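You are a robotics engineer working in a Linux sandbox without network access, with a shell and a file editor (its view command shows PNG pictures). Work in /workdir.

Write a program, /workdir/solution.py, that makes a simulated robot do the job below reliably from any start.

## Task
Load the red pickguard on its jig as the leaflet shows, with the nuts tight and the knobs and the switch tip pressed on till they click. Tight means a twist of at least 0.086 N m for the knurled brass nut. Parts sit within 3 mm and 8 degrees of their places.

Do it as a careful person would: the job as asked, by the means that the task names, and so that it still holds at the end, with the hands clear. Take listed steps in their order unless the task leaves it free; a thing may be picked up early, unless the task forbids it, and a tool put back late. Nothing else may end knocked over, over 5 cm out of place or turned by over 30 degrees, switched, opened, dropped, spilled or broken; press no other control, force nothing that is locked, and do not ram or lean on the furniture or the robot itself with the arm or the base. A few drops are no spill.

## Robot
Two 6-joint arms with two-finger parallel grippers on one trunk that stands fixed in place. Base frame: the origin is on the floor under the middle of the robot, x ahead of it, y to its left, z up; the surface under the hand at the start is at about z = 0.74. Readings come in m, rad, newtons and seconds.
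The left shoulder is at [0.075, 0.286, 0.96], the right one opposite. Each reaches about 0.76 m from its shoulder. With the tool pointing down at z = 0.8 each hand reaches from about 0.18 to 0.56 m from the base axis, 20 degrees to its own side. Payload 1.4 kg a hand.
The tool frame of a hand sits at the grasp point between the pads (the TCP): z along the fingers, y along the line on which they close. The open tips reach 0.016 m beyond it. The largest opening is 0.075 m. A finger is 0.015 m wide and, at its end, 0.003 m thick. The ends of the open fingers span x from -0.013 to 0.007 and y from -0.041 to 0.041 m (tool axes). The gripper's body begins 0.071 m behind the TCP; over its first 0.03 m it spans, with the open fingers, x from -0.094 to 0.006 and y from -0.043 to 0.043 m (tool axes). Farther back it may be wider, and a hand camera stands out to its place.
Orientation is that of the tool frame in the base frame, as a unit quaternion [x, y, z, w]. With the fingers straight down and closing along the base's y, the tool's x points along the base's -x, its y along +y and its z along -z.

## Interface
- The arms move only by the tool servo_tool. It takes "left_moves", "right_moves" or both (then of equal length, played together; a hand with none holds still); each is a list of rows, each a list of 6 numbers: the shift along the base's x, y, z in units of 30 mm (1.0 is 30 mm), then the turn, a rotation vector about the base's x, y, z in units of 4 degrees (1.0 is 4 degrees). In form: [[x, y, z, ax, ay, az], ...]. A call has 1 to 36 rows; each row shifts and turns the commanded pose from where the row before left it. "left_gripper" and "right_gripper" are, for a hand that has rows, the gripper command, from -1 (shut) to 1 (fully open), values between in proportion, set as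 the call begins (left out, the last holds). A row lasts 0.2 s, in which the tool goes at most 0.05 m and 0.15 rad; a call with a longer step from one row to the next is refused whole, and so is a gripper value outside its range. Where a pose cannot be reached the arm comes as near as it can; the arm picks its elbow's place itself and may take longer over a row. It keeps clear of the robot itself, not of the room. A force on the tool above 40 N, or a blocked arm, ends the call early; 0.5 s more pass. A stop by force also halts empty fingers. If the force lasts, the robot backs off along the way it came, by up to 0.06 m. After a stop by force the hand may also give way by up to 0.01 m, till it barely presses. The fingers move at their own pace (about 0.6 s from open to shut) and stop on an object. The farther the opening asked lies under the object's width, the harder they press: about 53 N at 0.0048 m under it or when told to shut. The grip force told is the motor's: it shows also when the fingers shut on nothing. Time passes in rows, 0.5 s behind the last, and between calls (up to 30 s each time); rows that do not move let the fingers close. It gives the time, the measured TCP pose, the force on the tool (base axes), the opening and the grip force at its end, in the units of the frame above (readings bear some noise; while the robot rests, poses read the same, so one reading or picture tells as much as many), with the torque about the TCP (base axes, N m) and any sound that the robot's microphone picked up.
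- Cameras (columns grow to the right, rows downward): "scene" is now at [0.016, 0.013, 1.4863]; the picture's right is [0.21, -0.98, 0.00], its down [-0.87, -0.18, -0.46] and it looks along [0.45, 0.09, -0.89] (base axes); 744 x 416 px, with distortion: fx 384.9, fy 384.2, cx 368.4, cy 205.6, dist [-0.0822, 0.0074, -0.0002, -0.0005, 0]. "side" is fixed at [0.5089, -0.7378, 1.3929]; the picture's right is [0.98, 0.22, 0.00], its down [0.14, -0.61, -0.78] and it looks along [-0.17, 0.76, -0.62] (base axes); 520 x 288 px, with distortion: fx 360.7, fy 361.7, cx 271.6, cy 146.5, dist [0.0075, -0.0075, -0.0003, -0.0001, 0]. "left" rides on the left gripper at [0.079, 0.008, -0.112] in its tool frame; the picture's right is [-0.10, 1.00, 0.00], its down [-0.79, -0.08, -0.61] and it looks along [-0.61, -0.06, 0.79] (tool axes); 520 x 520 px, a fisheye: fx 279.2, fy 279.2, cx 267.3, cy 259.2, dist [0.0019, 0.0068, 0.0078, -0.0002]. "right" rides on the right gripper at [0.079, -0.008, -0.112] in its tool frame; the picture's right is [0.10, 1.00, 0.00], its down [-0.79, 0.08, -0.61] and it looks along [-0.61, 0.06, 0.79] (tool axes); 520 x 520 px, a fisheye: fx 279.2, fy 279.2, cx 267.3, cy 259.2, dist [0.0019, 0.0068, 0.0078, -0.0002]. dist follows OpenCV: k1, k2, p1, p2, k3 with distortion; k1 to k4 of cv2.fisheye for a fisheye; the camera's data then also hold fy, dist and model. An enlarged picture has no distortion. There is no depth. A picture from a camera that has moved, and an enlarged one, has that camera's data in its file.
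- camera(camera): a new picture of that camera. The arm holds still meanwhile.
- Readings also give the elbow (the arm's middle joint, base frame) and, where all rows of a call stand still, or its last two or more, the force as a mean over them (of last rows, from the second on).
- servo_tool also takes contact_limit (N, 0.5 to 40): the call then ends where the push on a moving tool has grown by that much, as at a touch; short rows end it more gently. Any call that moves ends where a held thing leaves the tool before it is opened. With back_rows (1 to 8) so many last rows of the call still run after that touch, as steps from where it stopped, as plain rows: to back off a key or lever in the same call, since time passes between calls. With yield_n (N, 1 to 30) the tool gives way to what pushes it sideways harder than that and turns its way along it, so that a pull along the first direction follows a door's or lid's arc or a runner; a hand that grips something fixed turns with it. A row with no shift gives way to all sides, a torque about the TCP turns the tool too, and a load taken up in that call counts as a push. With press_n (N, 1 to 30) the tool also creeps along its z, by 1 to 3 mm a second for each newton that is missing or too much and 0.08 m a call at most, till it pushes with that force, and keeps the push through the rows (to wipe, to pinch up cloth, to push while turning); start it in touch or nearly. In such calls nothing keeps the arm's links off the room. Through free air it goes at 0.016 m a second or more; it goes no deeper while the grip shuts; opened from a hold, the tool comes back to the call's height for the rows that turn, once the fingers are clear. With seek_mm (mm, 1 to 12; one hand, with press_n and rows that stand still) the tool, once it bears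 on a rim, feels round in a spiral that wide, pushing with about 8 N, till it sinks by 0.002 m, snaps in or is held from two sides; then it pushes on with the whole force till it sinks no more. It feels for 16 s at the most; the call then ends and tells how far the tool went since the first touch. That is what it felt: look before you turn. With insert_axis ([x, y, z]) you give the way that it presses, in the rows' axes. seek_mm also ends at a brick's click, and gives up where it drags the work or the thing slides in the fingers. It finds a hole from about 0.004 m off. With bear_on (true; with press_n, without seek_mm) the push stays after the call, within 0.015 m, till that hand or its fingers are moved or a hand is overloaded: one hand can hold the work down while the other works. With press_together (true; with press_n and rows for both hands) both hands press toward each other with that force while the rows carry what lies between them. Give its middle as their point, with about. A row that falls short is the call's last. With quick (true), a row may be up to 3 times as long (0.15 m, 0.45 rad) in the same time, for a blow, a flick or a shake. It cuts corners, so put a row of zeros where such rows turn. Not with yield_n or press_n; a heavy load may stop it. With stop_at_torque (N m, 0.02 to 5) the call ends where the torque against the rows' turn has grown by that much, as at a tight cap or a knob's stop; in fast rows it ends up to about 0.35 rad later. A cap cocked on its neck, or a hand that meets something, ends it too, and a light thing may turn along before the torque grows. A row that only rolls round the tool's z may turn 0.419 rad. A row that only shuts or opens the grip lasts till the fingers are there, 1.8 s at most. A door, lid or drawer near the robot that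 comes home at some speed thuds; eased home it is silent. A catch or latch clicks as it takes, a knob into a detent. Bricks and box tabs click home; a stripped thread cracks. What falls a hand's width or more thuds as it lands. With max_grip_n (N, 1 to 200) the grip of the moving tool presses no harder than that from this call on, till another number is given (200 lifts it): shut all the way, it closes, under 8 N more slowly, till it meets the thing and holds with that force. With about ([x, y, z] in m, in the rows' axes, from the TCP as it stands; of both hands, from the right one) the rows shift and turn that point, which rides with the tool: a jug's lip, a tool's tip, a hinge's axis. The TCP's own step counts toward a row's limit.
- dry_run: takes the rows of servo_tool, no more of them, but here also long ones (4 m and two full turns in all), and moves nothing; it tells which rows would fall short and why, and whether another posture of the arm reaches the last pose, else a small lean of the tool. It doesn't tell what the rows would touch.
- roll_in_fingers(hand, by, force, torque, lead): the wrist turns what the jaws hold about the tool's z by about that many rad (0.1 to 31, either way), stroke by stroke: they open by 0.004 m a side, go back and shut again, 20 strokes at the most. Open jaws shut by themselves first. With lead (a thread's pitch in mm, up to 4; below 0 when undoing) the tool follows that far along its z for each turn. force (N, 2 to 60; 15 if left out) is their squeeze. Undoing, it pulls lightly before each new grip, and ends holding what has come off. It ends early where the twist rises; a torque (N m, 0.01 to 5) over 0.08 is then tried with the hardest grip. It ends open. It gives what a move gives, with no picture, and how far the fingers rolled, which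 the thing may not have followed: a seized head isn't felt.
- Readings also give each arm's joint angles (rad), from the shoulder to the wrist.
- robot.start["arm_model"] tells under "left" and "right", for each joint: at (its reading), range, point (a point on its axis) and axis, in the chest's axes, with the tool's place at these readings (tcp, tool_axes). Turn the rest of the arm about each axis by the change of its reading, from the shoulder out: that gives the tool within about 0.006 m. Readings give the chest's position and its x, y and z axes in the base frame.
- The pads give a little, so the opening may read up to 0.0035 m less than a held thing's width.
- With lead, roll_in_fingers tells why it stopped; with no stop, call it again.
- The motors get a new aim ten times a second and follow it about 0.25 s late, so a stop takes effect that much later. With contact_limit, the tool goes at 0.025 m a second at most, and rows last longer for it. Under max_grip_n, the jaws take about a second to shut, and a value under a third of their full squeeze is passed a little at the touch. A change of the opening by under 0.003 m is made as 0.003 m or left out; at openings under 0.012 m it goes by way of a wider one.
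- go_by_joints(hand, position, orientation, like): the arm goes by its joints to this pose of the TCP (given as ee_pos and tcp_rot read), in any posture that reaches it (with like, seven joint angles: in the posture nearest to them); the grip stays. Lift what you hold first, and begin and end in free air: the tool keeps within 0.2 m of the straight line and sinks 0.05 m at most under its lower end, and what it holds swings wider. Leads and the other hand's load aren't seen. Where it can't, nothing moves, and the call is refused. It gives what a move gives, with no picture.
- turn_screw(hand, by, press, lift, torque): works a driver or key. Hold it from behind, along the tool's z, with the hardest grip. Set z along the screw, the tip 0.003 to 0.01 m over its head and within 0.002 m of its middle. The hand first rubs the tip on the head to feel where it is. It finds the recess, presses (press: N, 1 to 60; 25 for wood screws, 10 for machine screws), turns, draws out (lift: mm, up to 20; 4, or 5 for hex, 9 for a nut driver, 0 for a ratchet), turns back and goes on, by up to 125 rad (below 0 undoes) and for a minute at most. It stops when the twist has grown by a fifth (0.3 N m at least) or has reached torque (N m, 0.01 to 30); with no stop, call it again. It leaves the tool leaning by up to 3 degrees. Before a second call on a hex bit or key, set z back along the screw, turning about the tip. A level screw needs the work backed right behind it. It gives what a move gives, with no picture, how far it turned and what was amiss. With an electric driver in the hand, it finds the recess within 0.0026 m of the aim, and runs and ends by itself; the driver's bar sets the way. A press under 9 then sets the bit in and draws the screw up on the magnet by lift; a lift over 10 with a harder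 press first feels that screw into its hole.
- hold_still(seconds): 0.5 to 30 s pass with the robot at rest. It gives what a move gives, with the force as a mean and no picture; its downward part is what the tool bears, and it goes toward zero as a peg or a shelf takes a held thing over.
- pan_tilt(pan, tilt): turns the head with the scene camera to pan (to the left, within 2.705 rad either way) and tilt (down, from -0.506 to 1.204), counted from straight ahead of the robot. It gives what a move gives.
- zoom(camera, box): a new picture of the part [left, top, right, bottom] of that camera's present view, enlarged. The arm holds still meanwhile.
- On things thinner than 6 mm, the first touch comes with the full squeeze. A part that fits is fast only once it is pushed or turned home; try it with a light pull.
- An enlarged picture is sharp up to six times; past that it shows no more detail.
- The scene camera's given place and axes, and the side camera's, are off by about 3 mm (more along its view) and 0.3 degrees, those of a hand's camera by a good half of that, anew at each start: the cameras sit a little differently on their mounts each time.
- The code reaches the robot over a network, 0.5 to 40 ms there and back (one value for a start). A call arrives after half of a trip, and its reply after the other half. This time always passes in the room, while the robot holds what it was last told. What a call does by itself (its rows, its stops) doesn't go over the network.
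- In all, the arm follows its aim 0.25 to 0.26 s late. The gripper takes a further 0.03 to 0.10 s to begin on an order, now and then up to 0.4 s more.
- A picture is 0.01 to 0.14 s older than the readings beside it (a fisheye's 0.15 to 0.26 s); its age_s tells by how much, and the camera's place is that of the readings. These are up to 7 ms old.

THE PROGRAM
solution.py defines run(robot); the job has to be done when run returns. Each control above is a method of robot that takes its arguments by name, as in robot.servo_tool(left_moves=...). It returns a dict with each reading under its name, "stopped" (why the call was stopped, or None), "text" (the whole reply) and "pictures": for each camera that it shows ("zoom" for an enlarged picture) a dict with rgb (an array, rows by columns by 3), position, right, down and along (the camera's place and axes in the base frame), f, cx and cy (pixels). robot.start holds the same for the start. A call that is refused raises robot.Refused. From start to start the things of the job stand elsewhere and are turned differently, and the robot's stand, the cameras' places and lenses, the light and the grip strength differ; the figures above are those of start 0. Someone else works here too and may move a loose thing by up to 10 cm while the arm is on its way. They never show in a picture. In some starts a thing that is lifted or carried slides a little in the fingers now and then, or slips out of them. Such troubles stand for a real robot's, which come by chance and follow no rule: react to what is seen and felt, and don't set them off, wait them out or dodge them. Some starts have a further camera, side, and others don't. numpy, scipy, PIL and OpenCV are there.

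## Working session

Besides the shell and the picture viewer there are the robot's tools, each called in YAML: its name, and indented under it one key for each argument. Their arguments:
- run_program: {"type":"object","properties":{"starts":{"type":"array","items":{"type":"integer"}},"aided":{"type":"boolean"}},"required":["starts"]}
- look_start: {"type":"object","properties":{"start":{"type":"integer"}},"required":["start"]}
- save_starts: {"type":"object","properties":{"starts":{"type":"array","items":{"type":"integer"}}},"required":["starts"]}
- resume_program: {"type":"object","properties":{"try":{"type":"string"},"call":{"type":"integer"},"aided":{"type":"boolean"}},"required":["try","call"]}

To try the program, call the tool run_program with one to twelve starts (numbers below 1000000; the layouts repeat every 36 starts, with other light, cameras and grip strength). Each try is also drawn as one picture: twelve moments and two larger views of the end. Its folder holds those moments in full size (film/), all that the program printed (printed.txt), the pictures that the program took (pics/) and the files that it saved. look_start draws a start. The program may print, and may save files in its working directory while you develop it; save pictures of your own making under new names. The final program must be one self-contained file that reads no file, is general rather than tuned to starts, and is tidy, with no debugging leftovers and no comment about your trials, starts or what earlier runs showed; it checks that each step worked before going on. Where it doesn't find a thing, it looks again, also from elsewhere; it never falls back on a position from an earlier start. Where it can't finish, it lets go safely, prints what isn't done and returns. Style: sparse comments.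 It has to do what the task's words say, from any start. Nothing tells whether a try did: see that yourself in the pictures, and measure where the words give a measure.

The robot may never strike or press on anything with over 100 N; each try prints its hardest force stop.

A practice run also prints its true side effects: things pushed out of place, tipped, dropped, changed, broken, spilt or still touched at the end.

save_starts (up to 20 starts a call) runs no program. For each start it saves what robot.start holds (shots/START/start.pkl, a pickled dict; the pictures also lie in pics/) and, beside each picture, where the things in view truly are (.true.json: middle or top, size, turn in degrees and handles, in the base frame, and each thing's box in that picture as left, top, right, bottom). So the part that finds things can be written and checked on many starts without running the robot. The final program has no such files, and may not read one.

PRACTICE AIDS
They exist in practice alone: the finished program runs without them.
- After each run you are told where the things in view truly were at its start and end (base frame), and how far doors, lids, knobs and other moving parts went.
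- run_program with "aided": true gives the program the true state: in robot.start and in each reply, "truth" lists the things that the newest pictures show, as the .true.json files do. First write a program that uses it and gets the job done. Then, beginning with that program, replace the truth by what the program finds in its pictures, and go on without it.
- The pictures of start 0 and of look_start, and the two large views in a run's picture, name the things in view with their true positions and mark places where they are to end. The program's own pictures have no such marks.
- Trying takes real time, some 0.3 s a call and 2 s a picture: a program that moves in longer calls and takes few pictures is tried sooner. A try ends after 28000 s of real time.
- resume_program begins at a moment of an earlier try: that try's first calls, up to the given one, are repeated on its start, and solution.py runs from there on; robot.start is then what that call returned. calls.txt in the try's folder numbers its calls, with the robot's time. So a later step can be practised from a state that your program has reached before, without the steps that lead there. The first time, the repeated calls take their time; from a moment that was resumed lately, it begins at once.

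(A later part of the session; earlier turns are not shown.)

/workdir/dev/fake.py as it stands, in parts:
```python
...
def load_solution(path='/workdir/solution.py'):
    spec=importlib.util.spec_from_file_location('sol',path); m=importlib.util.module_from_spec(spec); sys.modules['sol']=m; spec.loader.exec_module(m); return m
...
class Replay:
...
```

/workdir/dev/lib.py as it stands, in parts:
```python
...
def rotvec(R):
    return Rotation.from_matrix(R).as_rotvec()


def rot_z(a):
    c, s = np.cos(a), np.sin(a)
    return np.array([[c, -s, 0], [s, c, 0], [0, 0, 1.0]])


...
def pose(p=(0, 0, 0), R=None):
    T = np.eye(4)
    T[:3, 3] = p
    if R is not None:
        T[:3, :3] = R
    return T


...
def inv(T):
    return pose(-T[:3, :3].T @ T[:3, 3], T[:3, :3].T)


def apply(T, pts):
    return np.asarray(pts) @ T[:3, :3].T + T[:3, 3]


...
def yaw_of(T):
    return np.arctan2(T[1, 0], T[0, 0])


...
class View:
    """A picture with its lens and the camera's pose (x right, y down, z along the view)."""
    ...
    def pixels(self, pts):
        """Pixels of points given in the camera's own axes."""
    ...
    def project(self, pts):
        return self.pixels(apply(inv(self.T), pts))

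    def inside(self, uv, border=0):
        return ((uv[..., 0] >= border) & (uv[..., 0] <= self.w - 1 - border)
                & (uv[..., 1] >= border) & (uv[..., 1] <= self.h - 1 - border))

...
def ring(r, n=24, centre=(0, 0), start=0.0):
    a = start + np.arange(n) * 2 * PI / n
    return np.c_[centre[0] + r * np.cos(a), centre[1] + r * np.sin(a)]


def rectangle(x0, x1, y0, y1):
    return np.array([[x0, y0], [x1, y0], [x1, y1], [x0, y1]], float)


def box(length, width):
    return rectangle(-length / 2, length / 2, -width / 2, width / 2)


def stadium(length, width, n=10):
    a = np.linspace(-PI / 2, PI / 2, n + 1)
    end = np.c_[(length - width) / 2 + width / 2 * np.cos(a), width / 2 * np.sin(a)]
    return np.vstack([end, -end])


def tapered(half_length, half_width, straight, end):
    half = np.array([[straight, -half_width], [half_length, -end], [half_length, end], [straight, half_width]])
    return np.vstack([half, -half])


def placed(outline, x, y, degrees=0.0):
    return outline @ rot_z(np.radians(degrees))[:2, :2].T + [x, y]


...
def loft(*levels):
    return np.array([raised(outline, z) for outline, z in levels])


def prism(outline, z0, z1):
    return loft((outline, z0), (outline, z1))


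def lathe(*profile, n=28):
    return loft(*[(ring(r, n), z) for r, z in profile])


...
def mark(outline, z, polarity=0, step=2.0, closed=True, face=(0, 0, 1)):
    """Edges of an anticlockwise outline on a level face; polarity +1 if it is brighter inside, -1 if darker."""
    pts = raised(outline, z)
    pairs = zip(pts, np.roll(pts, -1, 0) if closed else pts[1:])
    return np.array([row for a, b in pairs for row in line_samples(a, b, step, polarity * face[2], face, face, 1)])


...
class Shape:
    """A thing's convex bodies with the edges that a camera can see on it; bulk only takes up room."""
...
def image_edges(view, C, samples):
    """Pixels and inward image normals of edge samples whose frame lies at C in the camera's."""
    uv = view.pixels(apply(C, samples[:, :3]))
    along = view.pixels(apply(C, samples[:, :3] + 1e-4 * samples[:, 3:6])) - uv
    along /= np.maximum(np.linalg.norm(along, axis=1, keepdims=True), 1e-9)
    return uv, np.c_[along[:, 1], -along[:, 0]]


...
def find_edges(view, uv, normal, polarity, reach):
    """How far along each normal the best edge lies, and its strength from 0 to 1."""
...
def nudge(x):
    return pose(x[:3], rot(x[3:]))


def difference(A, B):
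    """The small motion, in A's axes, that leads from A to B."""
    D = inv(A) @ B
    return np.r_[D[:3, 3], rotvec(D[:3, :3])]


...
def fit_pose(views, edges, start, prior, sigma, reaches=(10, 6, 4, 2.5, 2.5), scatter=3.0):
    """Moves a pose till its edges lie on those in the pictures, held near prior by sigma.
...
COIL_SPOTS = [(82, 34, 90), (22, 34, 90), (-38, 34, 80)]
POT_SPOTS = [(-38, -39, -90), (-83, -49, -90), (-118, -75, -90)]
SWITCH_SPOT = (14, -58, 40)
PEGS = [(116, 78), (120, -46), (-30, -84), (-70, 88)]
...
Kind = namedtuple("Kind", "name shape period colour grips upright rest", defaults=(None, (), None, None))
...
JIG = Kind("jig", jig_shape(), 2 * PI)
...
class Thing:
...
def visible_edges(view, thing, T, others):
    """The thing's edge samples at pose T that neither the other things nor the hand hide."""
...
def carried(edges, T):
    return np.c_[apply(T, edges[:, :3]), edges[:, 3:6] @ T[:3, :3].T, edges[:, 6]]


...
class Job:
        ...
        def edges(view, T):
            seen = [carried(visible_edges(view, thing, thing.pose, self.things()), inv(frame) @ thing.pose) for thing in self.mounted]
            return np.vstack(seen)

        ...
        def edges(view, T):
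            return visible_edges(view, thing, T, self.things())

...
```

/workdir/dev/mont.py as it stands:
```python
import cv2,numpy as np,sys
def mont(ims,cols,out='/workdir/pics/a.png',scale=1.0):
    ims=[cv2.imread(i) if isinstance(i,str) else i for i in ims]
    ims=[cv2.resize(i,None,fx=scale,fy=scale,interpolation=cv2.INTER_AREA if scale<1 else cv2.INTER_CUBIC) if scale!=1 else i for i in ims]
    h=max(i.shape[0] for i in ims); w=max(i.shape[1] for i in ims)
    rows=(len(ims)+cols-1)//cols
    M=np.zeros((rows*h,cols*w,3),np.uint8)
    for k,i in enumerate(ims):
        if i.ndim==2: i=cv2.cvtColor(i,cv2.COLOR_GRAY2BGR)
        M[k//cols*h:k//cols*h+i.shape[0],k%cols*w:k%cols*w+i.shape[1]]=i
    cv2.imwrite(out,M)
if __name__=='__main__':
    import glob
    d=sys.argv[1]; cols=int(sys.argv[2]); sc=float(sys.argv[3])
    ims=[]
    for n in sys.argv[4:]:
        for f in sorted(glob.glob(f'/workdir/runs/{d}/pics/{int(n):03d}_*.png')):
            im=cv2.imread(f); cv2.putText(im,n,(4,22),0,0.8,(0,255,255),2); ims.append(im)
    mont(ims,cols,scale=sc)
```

```bash
cd /workdir/dev; cat > ba_all.py <<'E'
from fake import *
from mont import mont
m=load_solution('/workdir/dev/lib.py'); globals().update({k:v for k,v in vars(m).items() if not k.startswith('__')})
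np.set_printoptions(precision=2,suppress=True,linewidth=200)
def load(run):
    R=Replay(run); shots,things=pickle.load(open(f'/workdir/runs/{run}/shots.pkl','rb')); vs=[]
    for call,T,tool,w,side in shots:
        v=View(dict(R.d['log'][call-1][2]['pictures']['zoom'],rgb=cv2.imread(R.pic[call])[:,:,::-1])); v.T,v.tool,v.width=T,tool,w; vs.append(v)
    J=things[0][1]
    for v in vs: v.T,v.tool=inv(J)@v.T,inv(J)@v.tool
    return vs,[(n,inv(J)@T) for n,T in things]
def poles(p): return (np.arange(6)-2.5)*p
def jig(hl=42.5,hw=11,hs=27.1,he=4.3,pr=12.9,tx=19,tw=9.5,sl=40.8,sw=12.8,gr=7,gh=5,L=296,W=220):
    marks=[mark(box(L,W),0,1,6.0),mark(rectangle(-127,-113,11.3,86.6),0,0,5.0)]+[mark(placed(tapered(hl,hw,hs,he),*s),0,-1,3.0) for s in COIL_SPOTS]
    for s in POT_SPOTS: marks+=[mark(placed(ring(pr,12)[2:11],*s),0,-1,3.0,closed=False),mark(placed(rectangle(10,tx,-tw,tw),*s),0,-1,3.0,closed=False)]
    marks+=[mark(placed(box(sl,sw),*SWITCH_SPOT),0,-1,3.0)]+[mark(ring(gr,16,p),gh) for p in PEGS]
    return Shape([],marks,bulk=[prism(box(296,220),-30,0)]+[prism(ring(7,12,p),0,5) for p in PEGS])
def coil(wl=64.4,ww=13.3,z2=16,tl=65.8,tw=14.8,z3=17.8,z4=19.1,pr=2.6,pp=10.35):
    return Shape([prism(tapered(42,10.5,27,4.2),0,2.5),prism(stadium(wl,ww),2.5,z2),prism(stadium(tl,tw),z2,z3)],[mark(ring(pr,10,(x,0)),z4,1) for x in poles(pp)],creases=False)
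def cover(L=70,W=18.3,z1=17,c=1.0,z2=18,pr=2.6,pp=10.35):
    return Shape([loft((stadium(L,W),0),(stadium(L,W),z1),(stadium(L-2*c,W-2*c),z2))],[mark(ring(pr,10,(x,0)),z2,-1) for x in poles(pp)])
def pot(r=12,z1=9,z2=10.2,z3=12.3,r3=11.8,tx=18.5,tw=9.1,br=4.75,z4=21,sr=3,z5=34.6,sr2=2.2,z6=35.6):
    return Shape([lathe((r,0),(r,z2)),lathe((r3,z2),(r3,z3)),prism(rectangle(6,tx,-tw,tw),z1,z2),lathe((br,z3),(br,z4),n=16),lathe((sr,z4),(sr,z5),(sr2,z6),n=12)])
def switch(sl=39.6,sw=11.6,z2=28.7,pl=50,pw=11.9,z3=30,bl=6.7,bw=2.2,z4=37,r=1.45,z5=45.3,z6=46.3):
    return Shape([prism(box(sl,sw),4,19.5),prism(box(sl,sw),19.5,z2),prism(box(pl,pw),z2,z3),prism(box(bl,bw),z3,z4),lathe((r,z4),(r,z5),(0.5,z6),n=10)])
import inspect
FN=dict(jig=jig,coil=coil,cover=cover,pot=pot,switch=switch)
def adjust(sets,FN,iters=7):
    keys=[(n,k) for n,f in FN.items() for k in inspect.signature(f).parameters]; g0=np.array([inspect.signature(FN[n]).parameters[k].default for n,k in keys],float); g=g0.copy()
    things=[[Thing(Kind(n,JIG.shape,0),T) for n,T in ts] for vs,ts in sets]; NT=sum(map(len,things)); N=len(g)+6*NT
    def shapes(g): return {n:FN[n](*[x for (a,_),x in zip(keys,g) if a==n]) for n in FN}
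    for ts in things: ts[0].kind=JIG
    P0=[[t.pose for t in ts] for ts in things]
    for it in range(iters):
        S=shapes(g); dS={}
        for i,(n,k) in enumerate(keys): dS.setdefault(n,[]).append((i,FN[n](*[x+1e-3*(j==i) for j,((a,_),x) in enumerate(zip(keys,g)) if a==n]).edges[:,:3]))
        H=np.zeros((N,N)); b=np.zeros(N); H[:len(g),:len(g)]=np.eye(len(g))*4; b[:len(g)]=4*(g0-g); base=len(g); res=[]; sup={}
        for (vs,_),ts,p0 in zip(sets,things,P0):
            for j,t in enumerate(ts):
                t.shape=S[t.name]; sl=slice(base+6*j,base+6*j+6); w=np.array([1e14]*6) if j==0 else 1/np.array([.002,.002,1e-5 if t.name in FIXZ else .003,.003,.003,.03])**2
                H[sl,sl]+=np.diag(w); b[sl]+=w*difference(t.pose,p0[j])
            for v in vs:
                smp=np.vstack([carried(visible_edges(v,t,t.pose,ts),t.pose) for t in ts]); c=pose(smp[:,:3].mean(0)); smp[:,:3]-=c[:3,3]
                f=fit_pose([v],lambda *_:smp,c,c,[.003]*3+[.01]*3,(14,9,6,4) if it==0 else (4,3)); D=c@inv(f.pose); v.T=D@v.T; v.tool=D@v.tool; A=[]
                for j,t in enumerate(ts):
                    E=visible_edges(v,t,t.pose,ts)
                    if len(E)<3: continue
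                    idx=[np.abs(t.shape.edges[:,:6]-e[:6]).sum(1).argmin() for e in E]
                    C=inv(v.T)@t.pose; uv,nr=image_edges(v,C,E); off,st=find_edges(v,uv,nr,E[:,6],[8,6,4,3,3,3,3,3,3][it]); st=st*v.inside(uv,4)
                    sl_=lambda C,P,h:((v.pixels(apply(C,P))-uv)*nr).sum(1)/h
                    R=np.zeros((len(E),7+N)); R[:,0]=off
                    for k,d in enumerate(np.eye(6)*1e-5): R[:,1+k]=sl_(nudge(d)@C,E[:,:3],1e-5); R[:,7+base+6*j+k]=sl_(C@nudge(d),E[:,:3],1e-5)
                    for i,P in dS[t.name]: R[:,7+i]=sl_(C,P[idx],1e-3)
                    A.append(R*(st/(1+(off/[4,3,2,1,1,1,1,1,1][it])**2))[:,None]); res+=list(abs(off)[st>0.3]); sup.setdefault(t.name,[]).extend(st*np.exp(-.5*off**2))
                A=np.vstack(A); Q=np.linalg.qr(A[:,1:7])[0]; A=A-Q@(Q.T@A); H+=A[:,7:].T@A[:,7:]; b+=A[:,7:].T@A[:,0]
            base+=6*len(ts)
        x=np.linalg.solve(H,b); g=g+x[:len(g)]; k=len(g)
        for ts in things:
            for t in ts: t.pose=t.pose@nudge(x[k:k+6]); k+=6
        print(it,round(np.median(res),2),{n:round(np.mean(s),2) for n,s in sup.items()})
    sd=np.sqrt(np.diag(np.linalg.inv(H)))
    for n in FN: print(n,', '.join(f'{k}={x:.2f}'+('?' if s>0.2 else '') for (a,k),x,s in zip(keys,g,sd) if a==n))
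    for ts in things:
        for t in ts[1:]: print(t.name,t.pose[:3,3]*1000,np.degrees(rotvec(t.pose[:3,:3]@rot_z(-yaw_of(t.pose))))[:2],round(np.degrees(yaw_of(t.pose)),1))
    return things
FIXZ=('coil','pot','switch')
def draw(v,ts,k=1.2):
    im=cv2.resize(v.rgb[:,:,::-1],None,fx=k,fy=k,interpolation=cv2.INTER_CUBIC)
    for t in ts:
        for u in (v.project(apply(t.pose,visible_edges(v,t,t.pose,ts)[:,:3]))+.5)*k-.5: cv2.circle(im,(int(u[0]*16),int(u[1]*16)),11,(0,255,0),-1,cv2.LINE_AA,4)
    return im
if __name__=='__main__':
    sets=[load('027_start10'),load('028_start10')]
    for vs,ts in sets:
        for n,T in ts:
            if n=='cover': T[2,3]=-0.005
    things=adjust(sets,FN); pickle.dump([[(t.name,t.pose) for t in ts] for ts in things],open('ba_all.pkl','wb'))
    mont([draw(sets[s][0][i],things[s]) for s,i in ((0,0),(0,7),(0,20),(0,27),(1,3),(1,20))],3)
E
time python ba_all.py
```

```text
0 0.57 {'jig': np.float64(0.57), 'coil': np.float64(0.51), 'cover': np.float64(0.56), 'pot': np.float64(0.39), 'switch': np.float64(0.38)}
1 0.29 {'jig': np.float64(0.63), 'coil': np.float64(0.77), 'cover': np.float64(0.64), 'pot': np.float64(0.46), 'switch': np.float64(0.51)}
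2 0.25 {'jig': np.float64(0.63), 'coil': np.float64(0.81), 'cover': np.float64(0.65), 'pot': np.float64(0.5), 'switch': np.float64(0.54)}
3 0.25 {'jig': np.float64(0.63), 'coil': np.float64(0.81), 'cover': np.float64(0.65), 'pot': np.float64(0.52), 'switch': np.float64(0.48)}
4 0.24 {'jig': np.float64(0.63), 'coil': np.float64(0.81), 'cover': np.float64(0.65), 'pot': np.float64(0.52), 'switch': np.float64(0.51)}
5 0.23 {'jig': np.float64(0.63), 'coil': np.float64(0.81), 'cover': np.float64(0.65), 'pot': np.float64(0.53), 'switch': np.float64(0.52)}
6 0.22 {'jig': np.float64(0.64), 'coil': np.float64(0.81), 'cover': np.float64(0.65), 'pot': np.float64(0.53), 'switch': np.float64(0.52)}
jig hl=42.41, hw=10.97, hs=27.14, he=4.23, pr=12.93, tx=19.07, tw=9.44, sl=40.93, sw=13.00, gr=7.14, gh=4.88, L=296.17, W=220.35
coil wl=64.77, ww=13.23, z2=16.65, tl=65.29, tw=13.56, z3=18.05, z4=18.70, pr=2.65, pp=10.40
cover L=70.79, W=18.66, z1=16.95?, c=0.98, z2=18.05?, pr=2.57, pp=10.40
pot r=11.81, z1=8.09, z2=10.60, z3=13.61, r3=11.73, tx=18.39, tw=9.44, br=4.67, z4=21.65, sr=2.89, z5=34.92, sr2=2.19, z6=35.99
switch sl=39.69, sw=11.97, z2=29.65, pl=49.84, pw=11.97, z3=29.70, bl=6.71, bw=2.04, z4=36.82, r=1.39, z5=45.08, z6=45.71
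coil [82.45 33.22 -8.  ] [0. 0.] 89.8
coil [21.57 34.38 -8.  ] [-0. -0.] 90.2
coil [-38.38  33.91  -8.  ] [-0.04 -0.14] 80.1
cover [81.37 33.86 -5.06] [-0.02  0.05] -89.5
cover [21.62 34.63 -5.07] [-0.02  0.06] 90.4
coil [82.45 33.22 -8.  ] [0. 0.] 89.8
coil [21.57 34.38 -8.  ] [-0. -0.] 90.2
coil [-38.42  33.66  -8.  ] [ 0. -0.] 80.1
cover [81.44 33.94 -5.04] [-0.01 -0.02] -89.6
cover [21.57 34.6  -5.01] [0.   0.02] 90.3
cover [-37.59  34.68  -5.03] [-0.03 -0.03] -100.4
pot [-38.06 -38.57  -8.  ] [ 0.04 -0.04] -89.8
pot [-82.84 -48.76  -8.  ] [-0.03  0.11] -90.4
pot [-118.24  -74.77   -8.  ] [0.04 0.11] -89.6
switch [ 13.66 -57.86 -24.  ] [-0.04 -0.2 ] 39.8
real	0m44.297s
user	1m14.263s
sys	0m0.625s
```

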